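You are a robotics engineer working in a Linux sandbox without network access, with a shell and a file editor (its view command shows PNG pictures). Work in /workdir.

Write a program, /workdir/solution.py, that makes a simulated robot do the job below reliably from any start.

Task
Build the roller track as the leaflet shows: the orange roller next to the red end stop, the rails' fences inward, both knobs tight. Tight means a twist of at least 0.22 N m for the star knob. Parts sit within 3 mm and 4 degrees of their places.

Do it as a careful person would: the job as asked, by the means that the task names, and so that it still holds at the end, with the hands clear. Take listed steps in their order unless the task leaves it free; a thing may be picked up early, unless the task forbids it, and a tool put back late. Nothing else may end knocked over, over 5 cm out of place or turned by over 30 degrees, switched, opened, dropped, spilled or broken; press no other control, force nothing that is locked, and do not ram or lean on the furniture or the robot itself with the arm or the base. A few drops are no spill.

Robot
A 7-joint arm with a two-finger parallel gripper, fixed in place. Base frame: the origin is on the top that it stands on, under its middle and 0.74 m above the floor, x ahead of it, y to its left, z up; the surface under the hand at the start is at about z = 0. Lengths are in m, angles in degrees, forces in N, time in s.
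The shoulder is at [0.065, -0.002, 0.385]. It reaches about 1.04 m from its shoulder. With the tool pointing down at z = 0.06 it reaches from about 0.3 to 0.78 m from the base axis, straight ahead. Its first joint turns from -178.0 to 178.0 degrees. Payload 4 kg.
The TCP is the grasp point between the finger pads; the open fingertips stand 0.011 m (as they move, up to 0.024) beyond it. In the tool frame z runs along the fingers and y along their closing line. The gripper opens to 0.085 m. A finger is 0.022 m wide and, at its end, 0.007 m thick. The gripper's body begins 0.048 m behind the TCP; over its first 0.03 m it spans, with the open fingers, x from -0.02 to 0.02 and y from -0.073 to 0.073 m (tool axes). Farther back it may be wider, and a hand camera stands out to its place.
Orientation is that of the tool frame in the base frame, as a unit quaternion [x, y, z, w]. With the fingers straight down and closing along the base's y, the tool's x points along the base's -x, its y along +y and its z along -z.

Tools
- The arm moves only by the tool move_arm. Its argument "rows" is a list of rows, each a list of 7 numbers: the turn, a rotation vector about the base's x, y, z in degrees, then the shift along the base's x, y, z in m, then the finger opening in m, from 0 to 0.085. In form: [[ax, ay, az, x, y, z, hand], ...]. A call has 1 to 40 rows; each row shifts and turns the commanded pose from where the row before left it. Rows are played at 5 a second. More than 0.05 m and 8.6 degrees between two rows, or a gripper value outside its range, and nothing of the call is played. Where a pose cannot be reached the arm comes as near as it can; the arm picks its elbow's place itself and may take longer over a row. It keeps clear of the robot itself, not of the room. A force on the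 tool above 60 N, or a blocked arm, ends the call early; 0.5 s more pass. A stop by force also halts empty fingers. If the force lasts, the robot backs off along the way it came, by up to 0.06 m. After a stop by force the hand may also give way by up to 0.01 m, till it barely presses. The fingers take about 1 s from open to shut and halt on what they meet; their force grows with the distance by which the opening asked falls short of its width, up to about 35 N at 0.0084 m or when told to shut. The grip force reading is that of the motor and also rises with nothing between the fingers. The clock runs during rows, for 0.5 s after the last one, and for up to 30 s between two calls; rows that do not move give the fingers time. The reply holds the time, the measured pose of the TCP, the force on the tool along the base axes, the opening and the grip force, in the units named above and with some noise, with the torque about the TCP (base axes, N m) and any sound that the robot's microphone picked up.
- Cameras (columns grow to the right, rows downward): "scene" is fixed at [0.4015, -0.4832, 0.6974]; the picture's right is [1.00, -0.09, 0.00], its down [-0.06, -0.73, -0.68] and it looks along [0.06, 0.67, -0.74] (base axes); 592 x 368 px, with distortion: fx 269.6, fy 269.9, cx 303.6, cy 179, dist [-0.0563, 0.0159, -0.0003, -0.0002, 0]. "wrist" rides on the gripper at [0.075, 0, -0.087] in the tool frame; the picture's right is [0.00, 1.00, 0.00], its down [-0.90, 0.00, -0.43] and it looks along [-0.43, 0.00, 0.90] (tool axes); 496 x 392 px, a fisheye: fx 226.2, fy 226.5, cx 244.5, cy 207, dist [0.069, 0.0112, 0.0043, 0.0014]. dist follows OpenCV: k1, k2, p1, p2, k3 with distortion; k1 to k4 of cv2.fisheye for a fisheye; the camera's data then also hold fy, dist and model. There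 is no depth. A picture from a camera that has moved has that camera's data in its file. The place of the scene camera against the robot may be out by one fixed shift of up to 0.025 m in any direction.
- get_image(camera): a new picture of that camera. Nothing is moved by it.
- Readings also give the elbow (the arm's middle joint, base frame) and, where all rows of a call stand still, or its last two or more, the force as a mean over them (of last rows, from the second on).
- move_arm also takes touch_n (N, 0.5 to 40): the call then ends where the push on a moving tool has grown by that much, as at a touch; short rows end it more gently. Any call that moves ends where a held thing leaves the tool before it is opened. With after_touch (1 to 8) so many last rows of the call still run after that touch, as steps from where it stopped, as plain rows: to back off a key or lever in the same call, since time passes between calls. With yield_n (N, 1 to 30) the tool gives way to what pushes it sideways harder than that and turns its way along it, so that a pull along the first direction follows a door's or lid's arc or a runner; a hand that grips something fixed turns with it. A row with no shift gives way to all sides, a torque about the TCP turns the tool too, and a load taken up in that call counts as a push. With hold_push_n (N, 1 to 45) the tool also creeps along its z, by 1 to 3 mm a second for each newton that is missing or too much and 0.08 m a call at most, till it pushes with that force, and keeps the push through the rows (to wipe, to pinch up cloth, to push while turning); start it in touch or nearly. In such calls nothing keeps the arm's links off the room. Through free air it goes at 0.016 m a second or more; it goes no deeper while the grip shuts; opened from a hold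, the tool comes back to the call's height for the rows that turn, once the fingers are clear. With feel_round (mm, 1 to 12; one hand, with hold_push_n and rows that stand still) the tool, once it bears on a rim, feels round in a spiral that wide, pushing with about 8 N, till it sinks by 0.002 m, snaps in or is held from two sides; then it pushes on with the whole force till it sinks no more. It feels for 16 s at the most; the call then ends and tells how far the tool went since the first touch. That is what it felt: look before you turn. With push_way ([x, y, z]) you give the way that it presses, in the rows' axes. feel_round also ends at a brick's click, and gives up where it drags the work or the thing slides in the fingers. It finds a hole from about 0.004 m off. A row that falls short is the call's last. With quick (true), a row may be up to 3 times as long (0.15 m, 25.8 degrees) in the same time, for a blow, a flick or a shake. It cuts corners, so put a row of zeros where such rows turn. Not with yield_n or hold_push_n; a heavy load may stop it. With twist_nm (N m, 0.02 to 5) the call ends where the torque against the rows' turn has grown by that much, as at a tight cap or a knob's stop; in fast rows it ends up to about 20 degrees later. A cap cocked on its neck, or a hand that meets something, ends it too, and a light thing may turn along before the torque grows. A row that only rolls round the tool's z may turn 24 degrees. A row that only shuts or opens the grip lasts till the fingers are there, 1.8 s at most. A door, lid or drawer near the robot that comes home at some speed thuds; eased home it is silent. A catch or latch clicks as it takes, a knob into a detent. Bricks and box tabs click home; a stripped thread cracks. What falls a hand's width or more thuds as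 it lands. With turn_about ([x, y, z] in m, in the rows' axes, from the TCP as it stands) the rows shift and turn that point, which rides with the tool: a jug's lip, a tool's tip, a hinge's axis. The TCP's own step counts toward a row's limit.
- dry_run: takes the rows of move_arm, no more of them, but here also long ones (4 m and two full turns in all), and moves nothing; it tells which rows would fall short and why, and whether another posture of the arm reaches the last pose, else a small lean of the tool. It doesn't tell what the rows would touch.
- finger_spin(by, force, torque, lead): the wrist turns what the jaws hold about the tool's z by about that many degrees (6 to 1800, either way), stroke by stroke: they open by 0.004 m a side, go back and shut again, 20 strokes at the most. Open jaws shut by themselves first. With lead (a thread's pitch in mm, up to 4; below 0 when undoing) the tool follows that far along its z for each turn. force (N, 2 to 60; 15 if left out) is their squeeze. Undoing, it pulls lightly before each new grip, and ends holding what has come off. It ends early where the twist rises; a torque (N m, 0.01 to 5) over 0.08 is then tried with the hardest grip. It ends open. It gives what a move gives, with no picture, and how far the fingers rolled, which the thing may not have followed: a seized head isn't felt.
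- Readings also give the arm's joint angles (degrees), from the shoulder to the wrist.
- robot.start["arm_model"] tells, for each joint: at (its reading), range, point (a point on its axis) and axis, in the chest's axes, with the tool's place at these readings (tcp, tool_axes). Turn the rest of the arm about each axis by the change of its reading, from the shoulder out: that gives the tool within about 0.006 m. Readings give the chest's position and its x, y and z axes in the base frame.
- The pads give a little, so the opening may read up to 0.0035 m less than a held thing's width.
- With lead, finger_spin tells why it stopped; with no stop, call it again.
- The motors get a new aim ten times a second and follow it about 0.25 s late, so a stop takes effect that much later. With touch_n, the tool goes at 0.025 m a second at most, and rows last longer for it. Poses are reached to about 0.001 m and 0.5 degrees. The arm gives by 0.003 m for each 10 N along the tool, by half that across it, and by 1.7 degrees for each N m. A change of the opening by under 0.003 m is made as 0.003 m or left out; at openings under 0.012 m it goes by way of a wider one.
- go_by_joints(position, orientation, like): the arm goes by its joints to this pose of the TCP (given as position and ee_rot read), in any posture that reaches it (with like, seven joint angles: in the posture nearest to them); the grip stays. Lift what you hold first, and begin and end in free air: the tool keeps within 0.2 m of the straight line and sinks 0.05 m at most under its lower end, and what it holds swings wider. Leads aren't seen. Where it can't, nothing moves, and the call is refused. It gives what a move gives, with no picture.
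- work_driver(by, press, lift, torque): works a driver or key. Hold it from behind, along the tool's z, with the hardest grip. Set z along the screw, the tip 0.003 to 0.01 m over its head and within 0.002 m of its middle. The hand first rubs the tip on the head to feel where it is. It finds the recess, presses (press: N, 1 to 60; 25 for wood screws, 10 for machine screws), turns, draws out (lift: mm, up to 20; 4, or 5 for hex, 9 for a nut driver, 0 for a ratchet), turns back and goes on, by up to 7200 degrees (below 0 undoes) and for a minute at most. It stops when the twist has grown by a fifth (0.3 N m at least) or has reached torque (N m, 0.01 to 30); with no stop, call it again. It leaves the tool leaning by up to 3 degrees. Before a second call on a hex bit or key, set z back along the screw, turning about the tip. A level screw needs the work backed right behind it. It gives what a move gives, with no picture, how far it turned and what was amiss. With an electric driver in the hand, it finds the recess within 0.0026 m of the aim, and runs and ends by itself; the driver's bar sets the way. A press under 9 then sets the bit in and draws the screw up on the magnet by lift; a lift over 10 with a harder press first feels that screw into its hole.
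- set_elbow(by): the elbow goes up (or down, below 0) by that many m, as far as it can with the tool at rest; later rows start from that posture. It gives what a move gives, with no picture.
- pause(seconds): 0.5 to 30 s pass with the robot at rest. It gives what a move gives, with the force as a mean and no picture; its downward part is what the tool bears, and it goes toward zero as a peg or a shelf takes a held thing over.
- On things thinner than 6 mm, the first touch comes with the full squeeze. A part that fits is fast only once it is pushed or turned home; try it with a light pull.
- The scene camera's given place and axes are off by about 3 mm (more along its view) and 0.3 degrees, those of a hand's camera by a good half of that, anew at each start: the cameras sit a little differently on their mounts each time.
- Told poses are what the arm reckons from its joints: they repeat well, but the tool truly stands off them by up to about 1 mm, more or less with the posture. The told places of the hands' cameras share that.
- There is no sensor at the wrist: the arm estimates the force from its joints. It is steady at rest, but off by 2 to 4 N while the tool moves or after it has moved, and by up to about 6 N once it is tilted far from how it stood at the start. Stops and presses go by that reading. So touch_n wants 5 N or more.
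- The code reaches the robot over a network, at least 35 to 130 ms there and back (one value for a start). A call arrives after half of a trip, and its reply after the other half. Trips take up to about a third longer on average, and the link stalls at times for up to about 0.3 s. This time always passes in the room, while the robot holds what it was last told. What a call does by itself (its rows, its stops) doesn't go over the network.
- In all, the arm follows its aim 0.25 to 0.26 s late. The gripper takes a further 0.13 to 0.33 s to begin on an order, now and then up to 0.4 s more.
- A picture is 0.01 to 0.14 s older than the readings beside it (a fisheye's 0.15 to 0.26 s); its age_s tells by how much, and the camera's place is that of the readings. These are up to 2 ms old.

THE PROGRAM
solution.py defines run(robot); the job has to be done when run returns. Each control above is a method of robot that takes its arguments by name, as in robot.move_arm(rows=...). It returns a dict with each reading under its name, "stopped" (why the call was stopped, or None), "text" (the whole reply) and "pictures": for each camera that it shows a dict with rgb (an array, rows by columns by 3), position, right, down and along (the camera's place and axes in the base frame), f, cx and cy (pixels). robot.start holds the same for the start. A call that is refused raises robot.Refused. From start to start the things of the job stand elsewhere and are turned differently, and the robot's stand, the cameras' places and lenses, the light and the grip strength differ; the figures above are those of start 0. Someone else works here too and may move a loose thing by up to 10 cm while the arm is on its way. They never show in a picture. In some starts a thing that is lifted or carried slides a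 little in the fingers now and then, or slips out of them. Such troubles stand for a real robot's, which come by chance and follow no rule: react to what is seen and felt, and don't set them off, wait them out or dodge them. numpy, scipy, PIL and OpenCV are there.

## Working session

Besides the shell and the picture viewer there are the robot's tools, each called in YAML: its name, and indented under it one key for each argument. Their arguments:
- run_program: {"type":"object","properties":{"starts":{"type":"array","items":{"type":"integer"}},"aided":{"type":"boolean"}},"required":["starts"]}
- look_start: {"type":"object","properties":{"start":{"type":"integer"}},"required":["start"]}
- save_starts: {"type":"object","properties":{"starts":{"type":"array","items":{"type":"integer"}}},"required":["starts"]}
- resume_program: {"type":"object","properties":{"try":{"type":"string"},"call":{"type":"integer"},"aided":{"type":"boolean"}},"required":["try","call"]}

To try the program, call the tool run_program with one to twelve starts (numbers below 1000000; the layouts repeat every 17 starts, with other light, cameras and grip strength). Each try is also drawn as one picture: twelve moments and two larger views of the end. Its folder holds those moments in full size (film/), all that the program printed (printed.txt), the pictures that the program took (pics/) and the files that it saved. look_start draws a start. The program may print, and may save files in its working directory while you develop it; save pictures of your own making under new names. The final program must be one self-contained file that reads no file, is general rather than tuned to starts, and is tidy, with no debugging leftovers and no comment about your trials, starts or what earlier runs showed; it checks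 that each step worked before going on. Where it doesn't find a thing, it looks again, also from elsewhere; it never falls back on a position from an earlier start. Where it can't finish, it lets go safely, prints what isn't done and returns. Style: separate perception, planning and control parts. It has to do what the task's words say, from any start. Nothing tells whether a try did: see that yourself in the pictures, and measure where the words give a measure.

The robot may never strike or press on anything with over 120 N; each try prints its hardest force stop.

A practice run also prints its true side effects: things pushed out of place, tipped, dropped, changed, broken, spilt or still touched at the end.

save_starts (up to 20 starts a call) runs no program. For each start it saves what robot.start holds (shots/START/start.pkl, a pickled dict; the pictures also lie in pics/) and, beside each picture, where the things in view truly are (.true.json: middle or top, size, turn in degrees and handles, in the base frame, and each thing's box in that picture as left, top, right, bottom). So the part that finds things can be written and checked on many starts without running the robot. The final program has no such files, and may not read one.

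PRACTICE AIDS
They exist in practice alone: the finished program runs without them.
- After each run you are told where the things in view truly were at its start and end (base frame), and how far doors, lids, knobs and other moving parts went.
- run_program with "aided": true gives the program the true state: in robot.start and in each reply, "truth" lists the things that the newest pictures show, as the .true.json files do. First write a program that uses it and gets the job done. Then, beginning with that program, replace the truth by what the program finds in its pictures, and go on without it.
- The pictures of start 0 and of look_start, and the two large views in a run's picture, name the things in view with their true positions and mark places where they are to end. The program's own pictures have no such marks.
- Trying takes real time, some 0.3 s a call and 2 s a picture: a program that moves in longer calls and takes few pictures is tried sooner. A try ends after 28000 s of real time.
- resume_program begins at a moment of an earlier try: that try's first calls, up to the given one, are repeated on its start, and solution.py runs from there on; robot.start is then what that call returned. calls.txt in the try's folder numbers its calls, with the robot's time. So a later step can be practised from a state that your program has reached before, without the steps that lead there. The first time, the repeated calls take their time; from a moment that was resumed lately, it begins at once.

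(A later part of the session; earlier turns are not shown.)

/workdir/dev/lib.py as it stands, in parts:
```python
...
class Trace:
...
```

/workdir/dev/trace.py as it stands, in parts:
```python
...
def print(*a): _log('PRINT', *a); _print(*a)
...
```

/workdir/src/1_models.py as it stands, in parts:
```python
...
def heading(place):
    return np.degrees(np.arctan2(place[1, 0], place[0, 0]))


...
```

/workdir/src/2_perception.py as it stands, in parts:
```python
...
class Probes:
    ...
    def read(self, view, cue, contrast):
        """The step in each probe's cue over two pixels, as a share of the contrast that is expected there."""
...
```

```bash
cd /workdir && for s in 16 0 5 6 2 11 13 15; do echo "== $s"; grep -n "HUNT\|RIGHT\|PRINT\|UNWIND" runs/022_start$s/trace.txt | cut -c1-200; done
```

```text
== 16
151:PRINT Setback: the hand can't get at the rail
154:PRINT Not done: right rail not fitted, right knob not fitted, left knob not fitted
== 0
132:PRINT DROP rail 14 of 18
135:PRINT Setback: the rail slipped out of the fingers
157:    HUNT0 rail [314. 161.  65.] 4 views 34s s0.72 n1192 [316. 162.  78.] tilt 7 z [0.06 0.1  0.99] x [ 0.22  0.97 -0.11] OK
217:PRINT DROP knob 16 of 25
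220:PRINT Setback: the knob slipped out of the fingers
242:    HUNT1 knob [382. 127.  40.] 4 views 34s s0.41 n222 [390. 117.  38.] tilt 94 z [-1.    0.04 -0.06] x [ 0.06  0.02 -1.  ] no
263:    HUNT2 knob [-79. 262.  80.] 2 views 8s s0.00 n188 [-141.  262.   34.] tilt 7 z [-0.12 -0.01  0.99] x [-0.99 -0.1  -0.12] no
268:    HUNT3 knob [-110.  219.   29.] 2 views 8s s0.17 n230 [-132.  142.   30.] tilt 101 z [-0.98  0.06 -0.2 ] x [ 0.2  -0.05 -0.98] no
274:    HUNT4 knob [802. -54.  33.] 2 views 8s s0.04 n179 [808. -39.  36.] tilt 44 z [0.61 0.35 0.71] x [ 0.34  0.7  -0.63] no
290:    HUNT5 knob [801. -58.  39.] 2 views 8s s0.04 n204 [803. -59.  49.] tilt 47 z [ 0.63 -0.37  0.68] x [ 0.75  0.09 -0.65] no
297:    UNWIND
302:    HUNT6 knob [805. -72.  30.] 2 views 7s s0.09 n207 [ 813. -107.   10.] tilt 49 z [0.71 0.23 0.66] x [ 0.68  0.02 -0.74] no
312:PRINT DROP knob 20 of 25
315:PRINT Setback: the knob slipped out of the fingers
337:    HUNT7 knob [319. 189.  61.] 4 views 32s s0.70 n402 [318. 180.  57.] tilt 56 z [0.01 0.83 0.56] x [ 0.5   0.48 -0.72] OK
346:    HUNT8 knob [386. 124.  43.] 4 views 31s s0.26 n179 [384. 128.  21.] tilt 80 z [0.94 0.3  0.18] x [-0.02  0.55 -0.83] no
349:    UNWIND
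354:    HUNT9 knob [799.   8.  30.] 2 views 8s s0.08 n218 [790. -59.  62.] tilt 133 z [ 0.27 -0.69 -0.68] x [ 0.24  0.73 -0.64] no
377:    HUNT10 knob [319. 191.  68.] 4 views 33s s0.70 n401 [319. 181.  57.] tilt 55 z [0.01 0.82 0.58] x [-0.5   0.5  -0.71] OK
382:    HUNT11 knob [814. -82.  12.] 2 views 8s s0.00 n199 [834. -74.  39.] tilt 2 z [-0.01  0.03  1.  ] x [-0.37  0.93 -0.03] no
386:PRINT Setback: the arm was held up on its way
407:    HUNT12 knob [318. 193.  69.] 4 views 39s s0.70 n404 [319. 180.  59.] tilt 61 z [-0.02  0.87  0.49] x [-0.49  0.41 -0.77] OK
416:    HUNT13 knob [384. 130.  45.] 4 views 36s s0.28 n187 [385. 123.  17.] tilt 78 z [0.98 0.   0.21] x [ 0.2   0.37 -0.91] no
421:    HUNT14 knob [789. -38.  76.] 2 views 9s s0.00 n198 [813. -35. 101.] tilt 1 z [ 0.02 -0.01  1.  ] x [ 0.83 -0.55 -0.02] no
430:    HUNT15 knob [-22. 387. 112.] 4 views 17s s0.08 n408 [-129.  402.   79.] tilt 75 z [0.96 0.16 0.25] x [ 0.13  0.55 -0.83] no
450:    HUNT16 knob [319. 193.  67.] 4 views 33s s0.65 n405 [318. 180.  58.] tilt 57 z [0.02 0.84 0.55] x [ 0.5   0.47 -0.73] OK
455:    HUNT17 knob [-106.  227.   17.] 2 views 9s s0.13 n204 [-152.  165.   40.] tilt 87 z [0.99 0.16 0.05] x [-0.04  0.49 -0.87] no
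460:    HUNT18 knob [-95. 241.  36.] 2 views 8s s0.06 n234 [-129.  245.   36.] tilt 119 z [-0.86 -0.11 -0.49] x [ 0.5  -0.08 -0.86] no
481:    HUNT19 knob [319. 191.  65.] 4 views 30s s0.67 n404 [319. 180.  59.] tilt 60 z [0.01 0.86 0.5 ] x [-0.5   0.44 -0.74] OK
491:    HUNT20 knob [-95. 241.  36.] 2 views 6s s0.04 n203 [-129.  244.   36.] tilt 73 z [-0.95 -0.11  0.29] x [-0.3   0.09 -0.95] no
492:    RIGHT 6s [319. 180.  59.] tilt 60 z [0.01 0.86 0.5 ] x [-0.5   0.44 -0.74] take [35.94  0.32  0.08 53.68 -0.31  0.45] put [ -0.99   0.4    0.04 -97.8  -60.     0.  ] w 0.0374 0 -> [ 414. -285.
510:PRINT Not done: right knob not fitted, left knob not fitted
== 5
135:PRINT DROP rail 17 of 24
138:PRINT Setback: the rail slipped out of the fingers
158:    HUNT0 rail [286.  39.  79.] 3 views 26s s0.72 n739 [284.  41.  80.] tilt 6 z [0.03 0.1  0.99] x [ 0.39  0.91 -0.1 ] OK
217:PRINT DROP knob 10 of 26
220:PRINT Setback: the knob slipped out of the fingers
242:    HUNT1 knob [383. -66.  14.] 4 views 26s s0.89 n412 [384. -67.  20.] tilt 180 z [ 0.  0. -1.] x [-0.99  0.11 -0.  ] OK
243:    RIGHT 8s [384. -67.  20.] tilt 180 z [ 0.  0. -1.] x [-0.99  0.11 -0.  ]
253:PRINT DROP knob 22 of 32
256:PRINT Setback: the knob slipped out of the fingers
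276:    HUNT2 knob [267.  88.  65.] 3 views 25s s0.65 n307 [268.  81.  57.] tilt 49 z [0.02 0.76 0.65] x [ 0.01  0.65 -0.76] no
285:    HUNT3 knob [384. -68.  20.] 4 views 24s s0.48 n417 [389. -64.  20.] tilt 153 z [-0.39 -0.24 -0.89] x [ 0.92 -0.14 -0.36] no
308:    HUNT4 knob [269.  94.  65.] 3 views 24s s0.65 n321 [268.  81.  58.] tilt 52 z [0.01 0.78 0.62] x [-0.    0.62 -0.78] no
316:    UNWIND
323:    HUNT5 knob [227. -18.  28.] 3 views 22s s0.30 n80 [232. -27.   5.] tilt 46 z [-0.69  0.21  0.69] x [-0.72 -0.31 -0.63] no
342:    HUNT6 knob [268.  92.  64.] 3 views 22s s0.61 n317 [268.  81.  58.] tilt 53 z [0.01 0.79 0.61] x [-0.    0.61 -0.79] no
346:PRINT Setback: no knob was found
349:PRINT Not done: right knob not fitted, left knob not fitted
== 6
139:PRINT DROP rail 18 of 11
142:PRINT Setback: the rail slipped out of the fingers
163:    HUNT0 rail [273. -98.  58.] 3 views 26s s0.79 n790 [ 276. -100.   66.] tilt 0 z [-0.01  0.    1.  ] x [ 0.  1. -0.] OK
221:PRINT DROP knob 7 of 15
224:PRINT Setback: the knob slipped out of the fingers
246:    HUNT1 knob [ 431. -413.   22.] 4 views 16s s0.97 n438 [ 430. -413.   20.] tilt 180 z [ 0.    0.01 -1.  ] x [-0.99 -0.15 -0.  ] OK
247:    RIGHT 4s [ 430. -413.   20.] tilt 180 z [ 0.    0.01 -1.  ] x [-0.99 -0.15 -0.  ] take [-48.49   0.58   0.03  -2.89   5.1    0.34] put [-80.6    0.36   0.03  52.55 -65.     0.  ] w 0.0325 30 -
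274:    UNWIND
283:    HUNT2 knob [ 367. -474.   26.] 4 views 15s s0.83 n412 [ 365. -472.   16.] tilt 90 z [ 0.95 -0.31  0.  ] x [-0.15 -0.47 -0.87] OK
284:    RIGHT 4s [ 365. -472.   16.] tilt 90 z [ 0.95 -0.31  0.  ] x [-0.15 -0.47 -0.87] take [-56.5    0.57   0.03  38.3   -0.09   0.27] put [-58.05   0.57   0.03   0.    -5.    -0.  ] w 0.0374 0 -> 
318:    HUNT3 knob [382.  36.  58.] 4 views 28s s0.34 n62 [390.  22.  28.] tilt 131 z [ 0.76  0.04 -0.65] x [-0.61 -0.31 -0.73] no
327:    HUNT4 knob [ 368. -494.   25.] 4 views 14s s0.86 n428 [ 368. -494.   15.] tilt 80 z [ 0.53 -0.83  0.17] x [-0.34 -0.39 -0.86] OK
328:    RIGHT 2s [ 368. -494.   15.] tilt 80 z [ 0.53 -0.83  0.17] x [-0.34 -0.39 -0.86] take [-58.17   0.6    0.03   0.68   0.48   0.31] put [-84.18   0.34   0.04  56.13 -70.     0.  ] w 0.0374 0 -> 
346:    UNWIND
348:PRINT Setback: go_by_joints was refused: it found no way there; nothing moved
350:    UNWIND
375:PRINT DROP knob 3 of 16
378:PRINT Setback: the knob slipped out of the fingers
400:    HUNT5 knob [381.  36.  61.] 4 views 26s s0.23 n112 [390.  27.  34.] tilt 83 z [ 0.99 -0.02  0.12] x [ 0.12  0.06 -0.99] no
409:    HUNT6 knob [278.  36.  30.] 3 views 22s s0.24 n21 [292.  34.  15.] tilt 52 z [0.79 0.01 0.61] x [ 0.59 -0.28 -0.76] no
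427:    HUNT7 knob [-113. -236.   14.] 3 views 14s s0.02 n307 [-192. -261.   15.] tilt 55 z [0.79 0.23 0.57] x [ 0.32  0.65 -0.69] no
455:    HUNT8 knob [343.  38.  32.] 4 views 36s s0.15 n92 [336.  36.  33.] tilt 92 z [ 0.03  1.   -0.04] x [-0.51 -0.02 -0.86] no
464:    HUNT9 knob [ 384. -220.   25.] 4 views 31s s0.36 n114 [ 400. -232.   12.] tilt 58 z [-0.05  0.85  0.53] x [-0.35  0.49 -0.8 ] no
498:    UNWIND
505:    HUNT10 knob [ 224. -100.   92.] 3 views 22s s0.77 n279 [227. -99.  74.] tilt 2 z [ 0.02 -0.02  1.  ] x [ 0.48 -0.88 -0.03] OK
518:    HUNT11 knob [ 287. -226.   71.] 4 views 27s s0.41 n113 [ 268. -232.   14.] tilt 83 z [0.02 0.99 0.12] x [-0.47  0.11 -0.87] no
537:    HUNT12 knob [ 224. -100.   92.] 3 views 15s s0.80 n289 [226. -99.  75.] tilt 5 z [0.08 0.01 1.  ] x [-0.51 -0.86  0.05] OK
546:    HUNT13 knob [ 370. -228.   25.] 4 views 31s s0.23 n197 [ 390. -229.   22.] tilt 147 z [ 0.39 -0.38 -0.84] x [-0.15  0.87 -0.46] no
557:    HUNT14 knob [ 289. -222.   31.] 4 views 29s s0.48 n67 [ 266. -224.    9.] tilt 111 z [ 0.03  0.93 -0.37] x [-0.42 -0.32 -0.85] no
576:    HUNT15 knob [228. -99.  97.] 3 views 22s s0.83 n280 [227. -99.  74.] tilt 2 z [ 0.02 -0.01  1.  ] x [-1.    0.02  0.02] OK
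585:    HUNT16 knob [ 291. -225.   27.] 4 views 30s s0.39 n41 [ 266. -225.   13.] tilt 66 z [0.9  0.15 0.41] x [ 0.22  0.65 -0.73] no
601:PRINT Setback: the arm was held up on its way
607:PRINT Not done: right knob not fitted, left knob not fitted
== 2
133:PRINT DROP rail 3 of 15
136:PRINT Setback: the rail slipped out of the fingers
158:    HUNT0 rail [371.  44.   9.] 4 views 20s s0.89 n988 [373.  39.   3.] tilt 151 z [-0.1   0.47 -0.88] x [ 0.98  0.21 -0.  ] OK
159:    RIGHT 0s [373.  39.   3.] tilt 151 z [-0.1   0.47 -0.88] x [ 0.98  0.21 -0.  ]
184:    RIGHT 0s [373.  39.   3.] tilt 151 z [-0.1   0.47 -0.88] x [ 0.98  0.21 -0.  ]
185:PRINT Setback: the hand can't get at the rail
188:PRINT Not done: left rail not fitted, right knob not fitted, left knob not fitted
== 11
139:PRINT DROP rail 8 of 22
142:PRINT Setback: the rail slipped out of the fingers
164:    HUNT0 rail [ 335. -143.   11.] 4 views 15s s0.43 n1319 [ 338. -145.   12.] tilt 171 z [ 0.01  0.16 -0.99] x [-1.    0.09  0.01] no
173:    HUNT1 rail [ 396. -151.   12.] 4 views 15s s0.47 n1381 [ 363. -147.   11.] tilt 9 z [-0.01 -0.15  0.99] x [ 1.   -0.09 -0.01] no
182:    HUNT2 rail [ 395. -151.   10.] 4 views 16s s0.42 n1074 [ 367. -151.   14.] tilt 90 z [ 0.09  1.   -0.01] x [-1.    0.09  0.01] no
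191:    HUNT3 rail [ 390. -154.   26.] 4 views 17s s0.47 n1404 [ 348. -146.   10.] tilt 10 z [-0.01 -0.17  0.99] x [ 1.   -0.09 -0.01] no
211:    HUNT4 rail [ 375. -148.   12.] 4 views 16s s0.46 n1317 [ 375. -148.   11.] tilt 171 z [ 0.    0.15 -0.99] x [-1.    0.09  0.01] no
220:    HUNT5 rail [ 375. -148.   12.] 4 views 16s s0.46 n1377 [ 358. -147.   11.] tilt 9 z [-0.01 -0.16  0.99] x [ 1.   -0.09 -0.  ] no
229:    HUNT6 rail [ 396. -149.   14.] 4 views 16s s0.49 n893 [ 394. -155.    6.] tilt 84 z [0.08 0.99 0.1 ] x [ 1.   -0.08 -0.  ] no
238:    HUNT7 rail [ 396. -149.   14.] 4 views 16s s0.53 n1369 [ 394. -150.   11.] tilt 8 z [-0.   -0.14  0.99] x [ 1.   -0.09 -0.01] no
258:    HUNT8 rail [ 394. -152.   10.] 4 views 16s s0.50 n887 [ 374. -152.    5.] tilt 78 z [0.09 0.97 0.22] x [ 1.   -0.09 -0.01] no
267:    HUNT9 rail [ 355. -146.   12.] 4 views 15s s0.44 n951 [ 352. -151.    5.] tilt 78 z [0.09 0.97 0.22] x [ 1.   -0.09 -0.01] no
276:    HUNT10 rail [ 392. -151.   11.] 4 views 16s s0.48 n1374 [ 375. -148.   11.] tilt 9 z [-0.   -0.15  0.99] x [ 1.   -0.09 -0.01] no
285:    HUNT11 rail [ 391. -150.   11.] 4 views 14s s0.48 n1370 [ 375. -148.   11.] tilt 9 z [-0.01 -0.16  0.99] x [ 1.   -0.09 -0.01] no
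286:PRINT Setback: no rail was found
289:PRINT Not done: right rail not fitted, left rail not fitted, right knob not fitted, left knob not fitted
== 13
186:PRINT DROP knob 14 of 25
189:PRINT Setback: the knob slipped out of the fingers
213:    HUNT0 knob [325.  78.  60.] 4 views 29s s0.57 n382 [332.  77.  67.] tilt 78 z [-0.22  0.95  0.2 ] x [-0.76 -0.04 -0.65] OK
214:    RIGHT 7s [332.  77.  67.] tilt 78 z [-0.22  0.95  0.2 ] x [-0.76 -0.04 -0.65] take [ 43.42   0.26   0.09  57.15  18.06 -11.64] put [  11.16    0.31    0.04 -112.26  -60.      0.  ] w 0.0325 15
272:PRINT DROP knob 13 of 20
275:PRINT Setback: the knob slipped out of the fingers
299:    HUNT1 knob [802. -86.  28.] 2 views 8s s0.00 n200 [839. -60.  65.] tilt 17 z [0.25 0.17 0.95] x [-0.79 -0.53  0.3 ] no
315:    HUNT2 knob [809. -65.  19.] 2 views 7s s0.00 n202 [842. -37.  29.] tilt 3 z [ 0.06 -0.01  1.  ] x [ 0.99 -0.14 -0.06] no
321:    HUNT3 knob [ -75. -164.   75.] 2 views 8s s0.08 n204 [-139. -174.   92.] tilt 49 z [0.71 0.25 0.65] x [ 0.62  0.2  -0.76] no
329:    HUNT4 knob [-120.  303.   58.] 3 views 13s s0.06 n298 [-180.  280.   72.] tilt 94 z [-0.8   0.6  -0.07] x [-0.35 -0.56 -0.75] no
347:    HUNT5 knob [811. -62.  21.] 2 views 8s s0.00 n198 [827. -21.  62.] tilt 3 z [ 0.03 -0.05  1.  ] x [ 0.57 -0.82 -0.06] no
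357:    HUNT6 knob [268.  86.  27.] 3 views 23s s0.32 n147 [282.  89.  21.] tilt 85 z [-0.14 -0.99  0.08] x [-0.01 -0.08 -1.  ] no
361:PRINT Setback: no knob was found
364:PRINT Not done: left knob not fitted
== 15
155:PRINT DROP rail 8 of 22
158:PRINT Setback: the rail slipped out of the fingers
182:    HUNT0 rail [ 220. -283.   81.] 4 views 27s s0.86 n880 [ 225. -286.   90.] tilt 1 z [-0.02 -0.01  1.  ] x [ 0.21 -0.98 -0.  ] OK
213:PRINT Setback: the knob is not where it was seen
237:PRINT DROP knob 2 of 20
240:PRINT Setback: the knob slipped out of the fingers
263:    HUNT1 knob [   1. -493.   15.] 4 views 15s s0.83 n394 [   8. -487.   15.] tilt 81 z [ 0.93 -0.34  0.16] x [-0.05 -0.52 -0.85] OK
264:    RIGHT 5s [   8. -487.   15.] tilt 81 z [ 0.93 -0.34  0.16] x [-0.05 -0.52 -0.85] take [-87.99   0.51   0.03  67.84  10.87  -0.47] put [-58.05   0.33   0.04 -57.52 -70.     0.  ] w 0.0374 0 -> 
320:PRINT DROP knob 4 of 15
323:PRINT Setback: the knob slipped out of the fingers
345:    HUNT2 knob [ 302. -436.   17.] 4 views 15s s0.54 n452 [ 306. -435.   18.] tilt 153 z [-0.44 -0.13 -0.89] x [ 0.88  0.14 -0.46] no
354:    HUNT3 knob [ 179. -231.   30.] 4 views 31s s0.21 n104 [ 175. -205.   24.] tilt 81 z [ 0.76 -0.63  0.16] x [ 0.07 -0.17 -0.98] no
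363:    HUNT4 knob [ 245. -296.   36.] 4 views 29s s0.33 n160 [ 241. -269.   25.] tilt 94 z [-0.7  -0.71 -0.07] x [-0.01  0.11 -0.99] no
372:    HUNT5 knob [ 214. -235.   83.] 4 views 27s s0.33 n158 [ 212. -232.   25.] tilt 68 z [-0.66 -0.65  0.38] x [-0.1  -0.42 -0.9 ] no
392:    HUNT6 knob [ 440. -116.   28.] 4 views 28s s0.40 n87 [ 454. -131.   24.] tilt 99 z [ 0.26  0.95 -0.16] x [-0.53  0.   -0.85] no
402:    HUNT7 knob [ 41. 278.  59.] 4 views 17s s0.06 n423 [-10. 230.  50.] tilt 121 z [ 0.03  0.85 -0.52] x [-0.39 -0.47 -0.79] no
412:    HUNT8 knob [ 238. -289.   29.] 4 views 33s s0.34 n100 [ 242. -274.   20.] tilt 118 z [ 0.66  0.59 -0.46] x [-0.7   0.28 -0.65] no
428:PRINT Setback: no knob was found
431:PRINT Not done: left knob not fitted
```

```bash
cd /workdir && cat dev/lib.py dev/p1.py; tail -12 runs/022_start16/trace.txt | cut -c1-420
```

```text
import glob, pickle, json, sys, time
for _f in sorted(glob.glob('/workdir/src/[1-9]*.py')): exec(compile(open(_f).read(), _f, 'exec'))
np.set_printoptions(precision=2, suppress=True, linewidth=200)
def tool_of(r):
    T = np.eye(4); T[:3,:3] = Rotation.from_quat(r['ee_rot']).as_matrix(); T[:3,3] = r['position']; return T
M0 = np.eye(4); M0[:3,3] = .07506, 0, -.08727; M0[:3,:3] = Rotation.from_euler('ZYX', [90, 0, -25.48], degrees=True).as_matrix()
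def mkview(l, r, err=np.zeros(3)):
    v = View(r['pictures']['wrist'], l['grip_width'], Mount(M0, np.asarray(err))); v.rgb = r['pictures']['wrist']['rgb']; return v
def oldlog(run, err=np.zeros(3)):
    return {n: mkview(l, r, err) for n, l, r in pickle.load(open(run + '/log.pkl', 'rb')) if 'wrist' in r['pictures']}
def shot(i, err=np.zeros(3)):
    d = pickle.load(open(f'/workdir/shots/{i}/start.pkl', 'rb')); return mkview(d, d, err)
def draw(view, bodies, others=(), sc=2, hand=False, im=None):
    if im is None: im = cv2.resize(view.rgb, None, fx=sc, fy=sc, interpolation=cv2.INTER_CUBIC)
    for b in bodies:
        p = Probes(view, b, [o for o in list(bodies) + list(others) if o is not b], 2.0)
        if not len(p.pixels): continue
        m, f = p.peaks()
        for uv, mm, ff in zip(p.pixels, m, f):
            c = (0, 255, 0) if ff and abs(mm) < 0.8 else (255, 0, 255) if ff else (255, 0, 0)
            cv2.circle(im, tuple(np.rint(((uv + .5) * sc - .5) * 16).astype(int).tolist()), 14, c, -1, cv2.LINE_AA, 4)
    if hand:
        X, Y = np.meshgrid(np.arange(496.), np.arange(392.)); d, m = cast([view.hand], view.eye, view.rays(np.stack([X, Y], -1).reshape(-1, 2)))
        mk = cv2.resize(np.isfinite(d).reshape(392, 496).astype(np.uint8), None, fx=sc, fy=sc, interpolation=cv2.INTER_NEAREST)
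        im[cv2.morphologyEx(mk, cv2.MORPH_GRADIENT, np.ones((2, 2))) > 0] = (0, 255, 255)
    return im
def sheet(name, ims, cols):
    ims = list(ims)
    while len(ims) % cols: ims.append(ims[0] * 0)
    cv2.imwrite(name, np.vstack([np.hstack(ims[r:r + cols]) for r in range(0, len(ims), cols)])[..., ::-1])
def mm(o): return np.r_[o[:3] * 1000, o[3:]]
def refine_dims(make, dims, items, free, sigma=0.002, rounds=3, bias=True):
    """items: list of (view, pose, others, slack, extra) ; jointly fits dims and per-item poses"""
    dims = dict(dims); items = [list(i) for i in items]; cur = [i[1] for i in items]
    for _ in range(rounds):
        n = len(free); N = n + 6 * len(items); A = np.zeros((N, N)); b = np.zeros(N)
        for k, (v, T0, others, slack, extra) in enumerate(items):
            body = make(*extra, dims).at(cur[k]); p = Probes(v, body, others, 2.5)
            if len(p.index) < 5: continue
            m, f = p.peaks(); J = np.zeros((len(m), N)); J[:, n + 6 * k:n + 6 * k + 6] = p.levers
            for j, key in enumerate(free):
                d2 = dict(dims); d2[key] += 1e-6; loc = make(*extra, d2).at(cur[k]).edges(v.eye)[0]
                if len(loc) != len(body.edges(v.eye)[0]): continue
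                J[:, j] = ((v.project(transform(cur[k], loc[p.index]))[0] - p.pixels) * p.across).sum(1) / 1e-6
            w = f / (1 + (m / 0.7) ** 2); A += (J.T * w) @ J; b += (J.T * w) @ m
            s = slice(n + 6 * k, n + 6 * k + 6); A[s, s] += np.diag(np.array(slack, float) ** -2); b[s] -= offset(T0, cur[k]) / np.array(slack, float) ** 2
        A[:n, :n] += np.eye(n) / sigma ** 2; A += np.eye(N) * 1e-6
        x = np.linalg.solve(A, b)
        for j, key in enumerate(free): dims[key] += x[j]
        cur = [nudged(c, x[n + 6 * k:n + 6 * k + 6]) for k, c in enumerate(cur)]
    sd = np.sqrt(np.diag(np.linalg.inv(A)))[:n]
    print(' '.join(f'{k}={dims[k]*1000:.2f}({s*1000:.2f})' for k, s in zip(free, sd)))
    return dims, cur
def truth(i):
    T={}
    for j in range(i%17,57,17):
        for f in glob.glob(f'/workdir/shots/{j}/pics/*.true.json'):
            for t in json.load(open(f))['things']:
                k={'track frame':'frame','guide rail':'rail','star knob':'knob','brake roller':'orange roller'}.get(t['name'],t['name'])
                c=np.array(t['centre'][:2]); y=t['yaw']
                if k=='leaflet': y+=90; c=c-0.092*np.array([np.cos(np.radians(y)),np.sin(np.radians(y))])
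                if 'roller' in k: y+=90
                if not any(np.hypot(*(c-o[:2]))<.01 for o in T.get(k,[])): T.setdefault(k,[]).append(np.r_[c,y])
    return T
def surveylog(run):
    L=pickle.load(open(run+'/log.pkl','rb')); m=calibrate([(r['pictures']['wrist'],tool_of(l)) for n,l,r in L]); V=[]
    for n,l,r in L: v=View(r['pictures']['wrist'],l['grip_width'],m); v.rgb=r['pictures']['wrist']['rgb']; V.append(v)
    return V,m
class Trace:
    def __init__(s, run):
        s.d = pickle.load(open(sorted(glob.glob(f'/workdir/runs/{run}*/trace.pkl'),key=len)[0], 'rb')); s.fits = s.d['fits']; s.cache = {}
    def view(s, n):
        if n not in s.cache:
            p, o, m, _ = s.d['views'][n]; v = View(p, o, Mount(*m)); v.rgb = p['rgb']; s.cache[n] = v
        return s.cache[n]
    def body(s, kind, P): return {**MODELS, 'stand': STAND, 'rack': RACK}[kind].at(P)
    def case(s, k):
        n, kind, guess, res, others, slack, reach, sup, who = s.fits[k]
        return s.view(n), s.body(kind, guess), s.body(kind, res), [s.body(*o) for o in others], slack, reach
    def pic(s, k, sc=2, body=None):
        v, g, r, o, _, _ = s.case(k); im = draw(v, [body or r], o, sc)
        cv2.putText(im, f'fit{k} {s.fits[k][1]} {s.fits[k][7]:.2f}', (5, 22), 0, .7, (255, 255, 255), 2); return im
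def oldframepic(t,k,sc=2):
    v,g,r,o,_,_=t.case(k); rails=[pose(0,s*STUD_LINE,BEAM_TOP,90-90*s) for s in (-1,1)]
    return t.pic(k,sc,joined(FRAME,RAIL,rails).at(r.pose))
def full_track(nrail=2, nroll=5, knobs=0):
    S=SEATS[:nroll]+SEATS[5:5+nrail]+SEATS[7:7+knobs]
    return make_track([MODELS[s.kind].at(pose(s.x,s.y,s.z,s.yaw)) for s in S])
def picviews(run, after=8):
    """groups of survey views of a run, from its pics folder"""
    groups=[[]]
    for k,f in enumerate(sorted(glob.glob(f'/workdir/runs/{run}/pics/*_wrist.png'))):
        j=json.load(open(f[:-3]+'json'))
        if j['position'][2]>.38 and k>0: j['rgb']=cv2.imread(f)[...,::-1].copy(); groups[-1].append(j)
        elif groups[-1]: groups.append([])
    m=calibrate([(p,camera_pose(p)@inverse(M0)) for p in groups[0][:5]]); out=[]
    for g in groups:
        V=[View(p,WIDE_OPEN,m) for p in g]
        for v,p in zip(V,g): v.rgb=p['rgb']
        if V: out.append(V)
    return out
def bench_with(n):
    b=Bench()
    for s in SEATS[:n]: b.fitted[s]=pose(s.x,s.y,s.z,s.yaw)
    return b
def hunt_case(t, k):
    kind, point, vs, others, P, s = t.d['hunts'][k]; return MODELS[kind], point, [t.view(i) for i in vs], [t.body(*o) for o in others], MODELS[kind].at(P)
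def crop(v, body, others, w=60, sc=3):
    uv=v.project(transform(body.pose,body.bounds.place[:3,3])[None])[0][0]; x,y=np.clip(uv.astype(int)-w,0,v.size-2*w)
    return draw(v,[body],others,sc)[y*sc:(y+2*w)*sc,x*sc:(x+2*w)*sc]
def desc(b): return '%s tilt %.0f z %s x %s' % ((transform(b.pose, b.bounds.place[:3, 3]) * 1000).round(), tilt(b.pose), b.pose[:3, 2].round(2), b.pose[:3, 0].round(2))
exec(open('dev/lib.py').read())
def bench_of(i):
    T=truth(i); b=Bench(); x,y,a=T['frame'][0]; b.frame=FRAME.at(pose(x,y,0,a)); x,y,a=T['leaflet'][0]; b.leaflet=LEAFLET.at(pose(x,y,0,a))
    for k in HANDLING:
        for x,y,a in T[k]:
            b.loose.append(MODELS[k].at(pose(x,y,.019 if 'roller' in k else 0,a)@(pose(y=.00375) if k=='rail' else np.eye(4))))
    return b
def P(t): p=posture_of(t); return '(r%.2f s%d p%d r%d)'%(p[1],p[3],round(p[4]),round(p[5]))
if __name__=='__main__':
  for i in map(int,sys.argv[1:]) if len(sys.argv)>1 else range(17):
    b=bench_of(i); t0=time.time(); here=tool_in([-85,.3,.32,0,-15,0]); out=[]
    for s in SEATS:
        k=s.kind; tr=plan_next(b.parts(k),{q:b.target(q) for q in b.free_seats(k)},b.bodies())
        if tr is None: out.append(k+' NONE'); break
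        take=tr.part.pose@tr.grasp; put=b.target(tr.seat)@tr.put; H=HANDLING[k]
        r1=plan_route(here,backed(take,APPROACH),posture_of(here)[3],H.ready,None,b.bodies()); b.loose.remove(tr.part)
        lo=b.target(tr.seat)@pose(*H.lookout)@tr.put
        r2=plan_route(raised(take,LIFT),lo,posture_of(take)[3],tr.hold.width,tr.part.at(inverse(tr.grasp)),b.bodies())
        o=f'{k[:2]} {P(take)}{P(put)} z'+('%.2f'%r1[0][2,3] if r1 else 'NOROUTE')+'/'+('%.2f'%r2[0][2,3] if r2 else 'NOROUTE')
        if k=='rail': o+=' x%.2f'%tr.grasp[0,3]
        b.fitted[tr.seat]=inverse(b.frame.pose)@b.target(tr.seat); here=backed(put,.07)
        if k=='knob':
            st=plan_strokes(b.target(tr.seat)[:3,3],b.bodies(but=tr.seat)); o+=' st p%d %d'%(st.pitch,st.start-st.end) if st else ' NOSTROKE'
        if k!='steel roller' or s==SEATS[3] or 'NO' in o: out.append(o)
    print(i,'%.0fs'%(time.time()-t0),' | '.join(out),flush=True)
#126 191.3 put.lay_rail.feel_to 1 ['touch_n'] [0.4114, 0.1488, 0.0804] y-90.0 p0.4 r-0.1 F [-0.7, 0.1, 2.8] T [0.02, 0.08, -0.09] g 0.0028 16.9 J [41, 45, 26, 120, -49, 25, -65] miss [ 0.2  0.1  1.6  0.1 -0.1  0.1]
#127 192.4 release.set_opening 1  [0.4108, 0.1489, 0.0795] y-90.0 p0.4 r-0.2 F [-2.7, -0.1, 0.5] T [0.01, 0.11, -0.2] g 0.0136 0.0 J [41, 45, 26, 120, -49, 25, -65] miss [-0.4  0.2  0.7  0.1  0.1  0.1]
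#128 193.3 release.follow 1  [0.4112, 0.1491, 0.1195] y-90.0 p0.6 r-0.1 F [0.5, -0.1, -1.3] T [-0.09, 0.3, -0.13] g 0.014 0.0 J [45, 40, 32, 120, -43, 31, -70] miss [ 0.3  0.5  0.   0.2 -0.2 -0. ]
#129 194.7 check_seated.follow 1  [0.4115, 0.1491, 0.135] y-90.0 p0.6 r-0.0 F [-0.2, 0.1, -0.5] T [-0.14, 0.04, -0.16] g 0.0852 0.1 J [46, 39, 34, 119, -41, 33, -72] miss [ 0.3  0.1  0.5  0.1 -0.1 -0. ]
#130 195.8 check_seated.look.shoot.rest 0  [0.4114, 0.1491, 0.1349] y-90.0 p0.6 r-0.0 F [-0.2, 0.1, -0.7] T [-0.14, 0.04, -0.16] g 0.0852 0.1 J [46, 39, 34, 119, -41, 33, -72]
    fit75 v33 inspect.locate_frame frame s0.95 n297 moved [-0.    0.17 -1.04  0.03 -0.12 -0.12] at [331.1 148.4  -1. ] -90.1
    fit76 v33 check_seated.inspect rail s0.75 n224 moved [-0.07 -0.05 -0.23  0.58 -0.71 -0.12] at [433.1 148.7  45.4] -90.0
PRINT Setback: the hand can't get at the rail
#132 197.4 _bu.let_go 2  [0.4112, 0.1486, 0.2007] y-90.0 p0.6 r0.1 F [-0.4, -0.8, -0.6] T [0.24, -0.01, -0.16] g 0.0852 0.0 J [52, 31, 42, 117, -32, 43, -80] miss [-0.2 -0.5  0.2 -0.1 -0.1 -0. ]
#133 198.1 let_go 1  [0.411, 0.1486, 0.2004] y-90.0 p0.6 r-0.0 F [-0.4, -0.6, -0.5] T [0.22, -0.01, -0.16] g 0.0852 0.1 J [52, 31, 42, 117, -32, 43, -80] miss [-0.2  0.  -0.3  0.1  0.1  0. ]
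PRINT Not done: right rail not fitted, right knob not fitted, left knob not fitted
real time 301.4486548900604 cpu 31.367690324
```

```bash
cd /workdir && grep -n "stock" runs/022_start16/trace.txt | cut -c1-700; python3 dev/p1.py 16 11; ls runs/ | grep "start16\|start33\|start50\|start220\|start203"; ls runs/022_start16
```

```text
11:    stock 15.4s [('leaflet', 0.531, 0.11, -0.001, -6), ('orange roller', 0.331, 0.533, 0.019, 0), ('rail', 0.277, -0.082, -0.005, -175), ('rail', 0.322, -0.145, -0.003, -2), ('knob', 0.438, -0.246, -0.001, 28), ('knob', 0.233, -0.306, -0.001, -8), ('steel roller', 0.33, 0.42, 0.017, 180), ('steel roller', 0.33, 0.589, 0.017, 0), ('steel roller', 0.331, 0.476, 0.017, 0), ('steel roller', 0.331, 0.364, 0.017, 0), ('frame', 0.331, 0.15, -0.002, -90)] lacks {}
16 8s st (r0.55 s-60 p0 r0)(r0.29 s-20 p0 r0) z0.13/0.12 | or (r0.60 s-63 p0 r0)(r0.29 s-19 p0 r-9) z0.13/0.12 | ra (r0.32 s28 p3 r0)(r0.25 s48 p3 r0) z0.14/0.16 x0.00 | ra (r0.25 s17 p6 r0)(r0.40 s62 p6 r0) z0.15/0.16 x-0.00 | kn (r0.38 s-6 p6 r0)(r0.26 s26 p6 r0) z0.15/0.16 st p8 120 | kn (r0.45 s1 p0 r0)(r0.40 s30 p0 r0) z0.17/0.16 st p0 240
11 9s st (r0.50 s-57 p0 r0)(r0.27 s-10 p0 r0) z0.13/0.12 | or (r0.55 s-60 p0 r0)(r0.27 s-9 p0 r-9) z0.13/0.12 | ra (r0.48 s22 p12 r0)(r0.25 s48 p12 r0) z0.13/0.16 x0.00 | ra (r0.27 s25 p0 r0)(r0.36 s74 p0 r0) z0.15/0.16 x-0.00 | kn (r0.50 s12 p12 r0)(r0.26 s22 p12 r0) z0.15/0.16 st p18 120 | kn (r0.27 s-5 p0 r0)(r0.39 s30 p0 r0) z0.17/0.16 st p0 240
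010_start33
019_start220
022_start16
calls.txt
film
film.png
pics
printed.txt
solution.py
trace.pkl
trace.txt
```

```bash
cd /workdir && cat > /tmp/a.py <<'E'
exec(open('dev/lib.py').read())
t=Trace('022_start16')
for k,f in enumerate(t.fits):
    if 'search' in f[8] and f[1] in('rail','frame','knob'): print(k,f[0],f[1],(f[2][:3,3]*1000).round(),round(heading(f[2])),'->',(f[3][:3,3]*1000).round(1),round(heading(f[3]),1),round(f[7],2))
print(t.d['views'][0][2][1]*1000)
print(t.d['truth'][0][1] if t.d['truth'] else None)
E
python3 /tmp/a.py | cut -c1-1500; grep -h "stock" runs/02[012]*/trace.txt | grep -o "'rail', [-0-9.]*, [-0-9.]*, [-0-9.]*" | awk -F, '{print $4}' | sort -n | uniq -c
```

```text
0 6 frame [333. 151.   0.] -90 -> [331.1 150.1  -2.1] -89.9 0.94
3 7 rail [287. -78.   0.] 8 -> [276.7 -74.3  -3. ] 4.9 0.52
4 7 rail [289. -86.   0.] -172 -> [277.2 -81.7  -3.1] -175.1 0.78
5 7 rail [277. -82.  -3.] -175 -> [276.8 -81.7  -4.6] -175.2 0.85
6 8 rail [ 318. -156.    0.] 178 -> [ 322.  -152.8   -2. ] 177.7 0.55
7 8 rail [ 318. -148.    0.] -2 -> [ 321.9 -145.3   -2.6] -2.4 0.84
8 8 rail [ 322. -145.   -3.] -2 -> [ 321.8 -145.2   -3.3] -2.4 0.85
9 8 knob [ 438. -247.    0.] 0 -> [ 438.  -245.7   -0.5] 25.6 0.83
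10 8 knob [ 438. -247.    0.] 20 -> [ 438.  -245.6   -0.7] 28.4 0.98
11 8 knob [ 438. -247.    0.] 40 -> [ 438.  -245.6   -0.7] 29.0 0.97
12 8 knob [ 238. -307.    0.] 0 -> [ 232.6 -305.6   -0.6] -7.6 0.96
13 8 knob [ 238. -307.    0.] 20 -> [ 234.  -308.1    0.2] 24.9 0.39
14 8 knob [ 238. -307.    0.] 40 -> [ 232.6 -305.5   -0.6] 51.5 0.96
[0. 0. 0.]
[{'name': 'steel roller', 'centre': [0.33, 0.587, 0.019], 'size': [0.03, 0.03, 0.182], 'yaw': -90.0, 'tilt': 90, 'foot_top_z': [0.004, 0.034]}, {'name': 'steel roller', 'centre': [0.33, 0.363, 0.019], 'size': [0.03, 0.03, 0.182], 'yaw': -90.0, 'tilt': 90, 'foot_top_z': [0.004, 0.034]}, {'name': 'steel roller', 'centre': [0.33, 0.475, 0.019], 'size': [0.03, 0.03, 0.182], 'yaw': -90.0, 'tilt': 90, 'foot_top_z': [0.004, 0.034]}, {'name': 'steel roller', 'centre': [0.33, 0.419, 0.019], 'size': [0.03, 0.03, 0.182], 'yaw': -90.0, 'tilt': 90, 'foot_top_z': [0.004, 0.034]}, {'name': 'brake roller', 'centre': [0.33, 0.531, 0.019], 'size': [0.03, 0.03, 0.182], 'yaw': -90.0, 'tilt': 90, 'foot_top_z': [0.004, 0.034]}, {'name': 'guide rail', 'centre': [0.275, -0.077, 0.013], 'size': [0.28, 0.038, 0.025], 'yaw': -175.0, 'tilt': 0, 'foot_top_z': [0.0, 0.025]}, {'name': 'guide rail', 'centre': [0.32, -0.148, 0.013], 'size': [0.28, 0.038, 0.025], 'yaw': -3.0, 'tilt': 0, 'foot_top_z': [0.0, 0.025]}, {'name': 'star knob', 'centre': [0.231, -0.304, 0.02], 'size': [0.037, 0.032, 0.039], 'yaw': 112.0, 'tilt': 0, 'foot_top_z': [0.0, 0.039]}, {'name': 'star knob', 'centre': [0.436, -0.244, 0.02], 'size': [0.037, 0.032, 0.039], 'yaw': 29.0, 'tilt': 0, 'foot_top_z': [0.0, 0.039]}, {'name': 'track frame', 'centre': [0.33, 0.15, 0.039], 'size': [0.3, 0.236, 0.078], 'yaw': -90.0, 'tilt': 0, 'foot_top_z': [0.0, 0.078]}]
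      1  -0.007
      1  -0.005
      1  -0.004
      3  -0.003
     15  -0.002
     36  -0.001
     46  -0.0
     33  0.0
     10  0.001
      2  0.002
     11  0.044
     27  0.045
     43  0.046
     36  0.047
     16  0.048
      2  0.049
```

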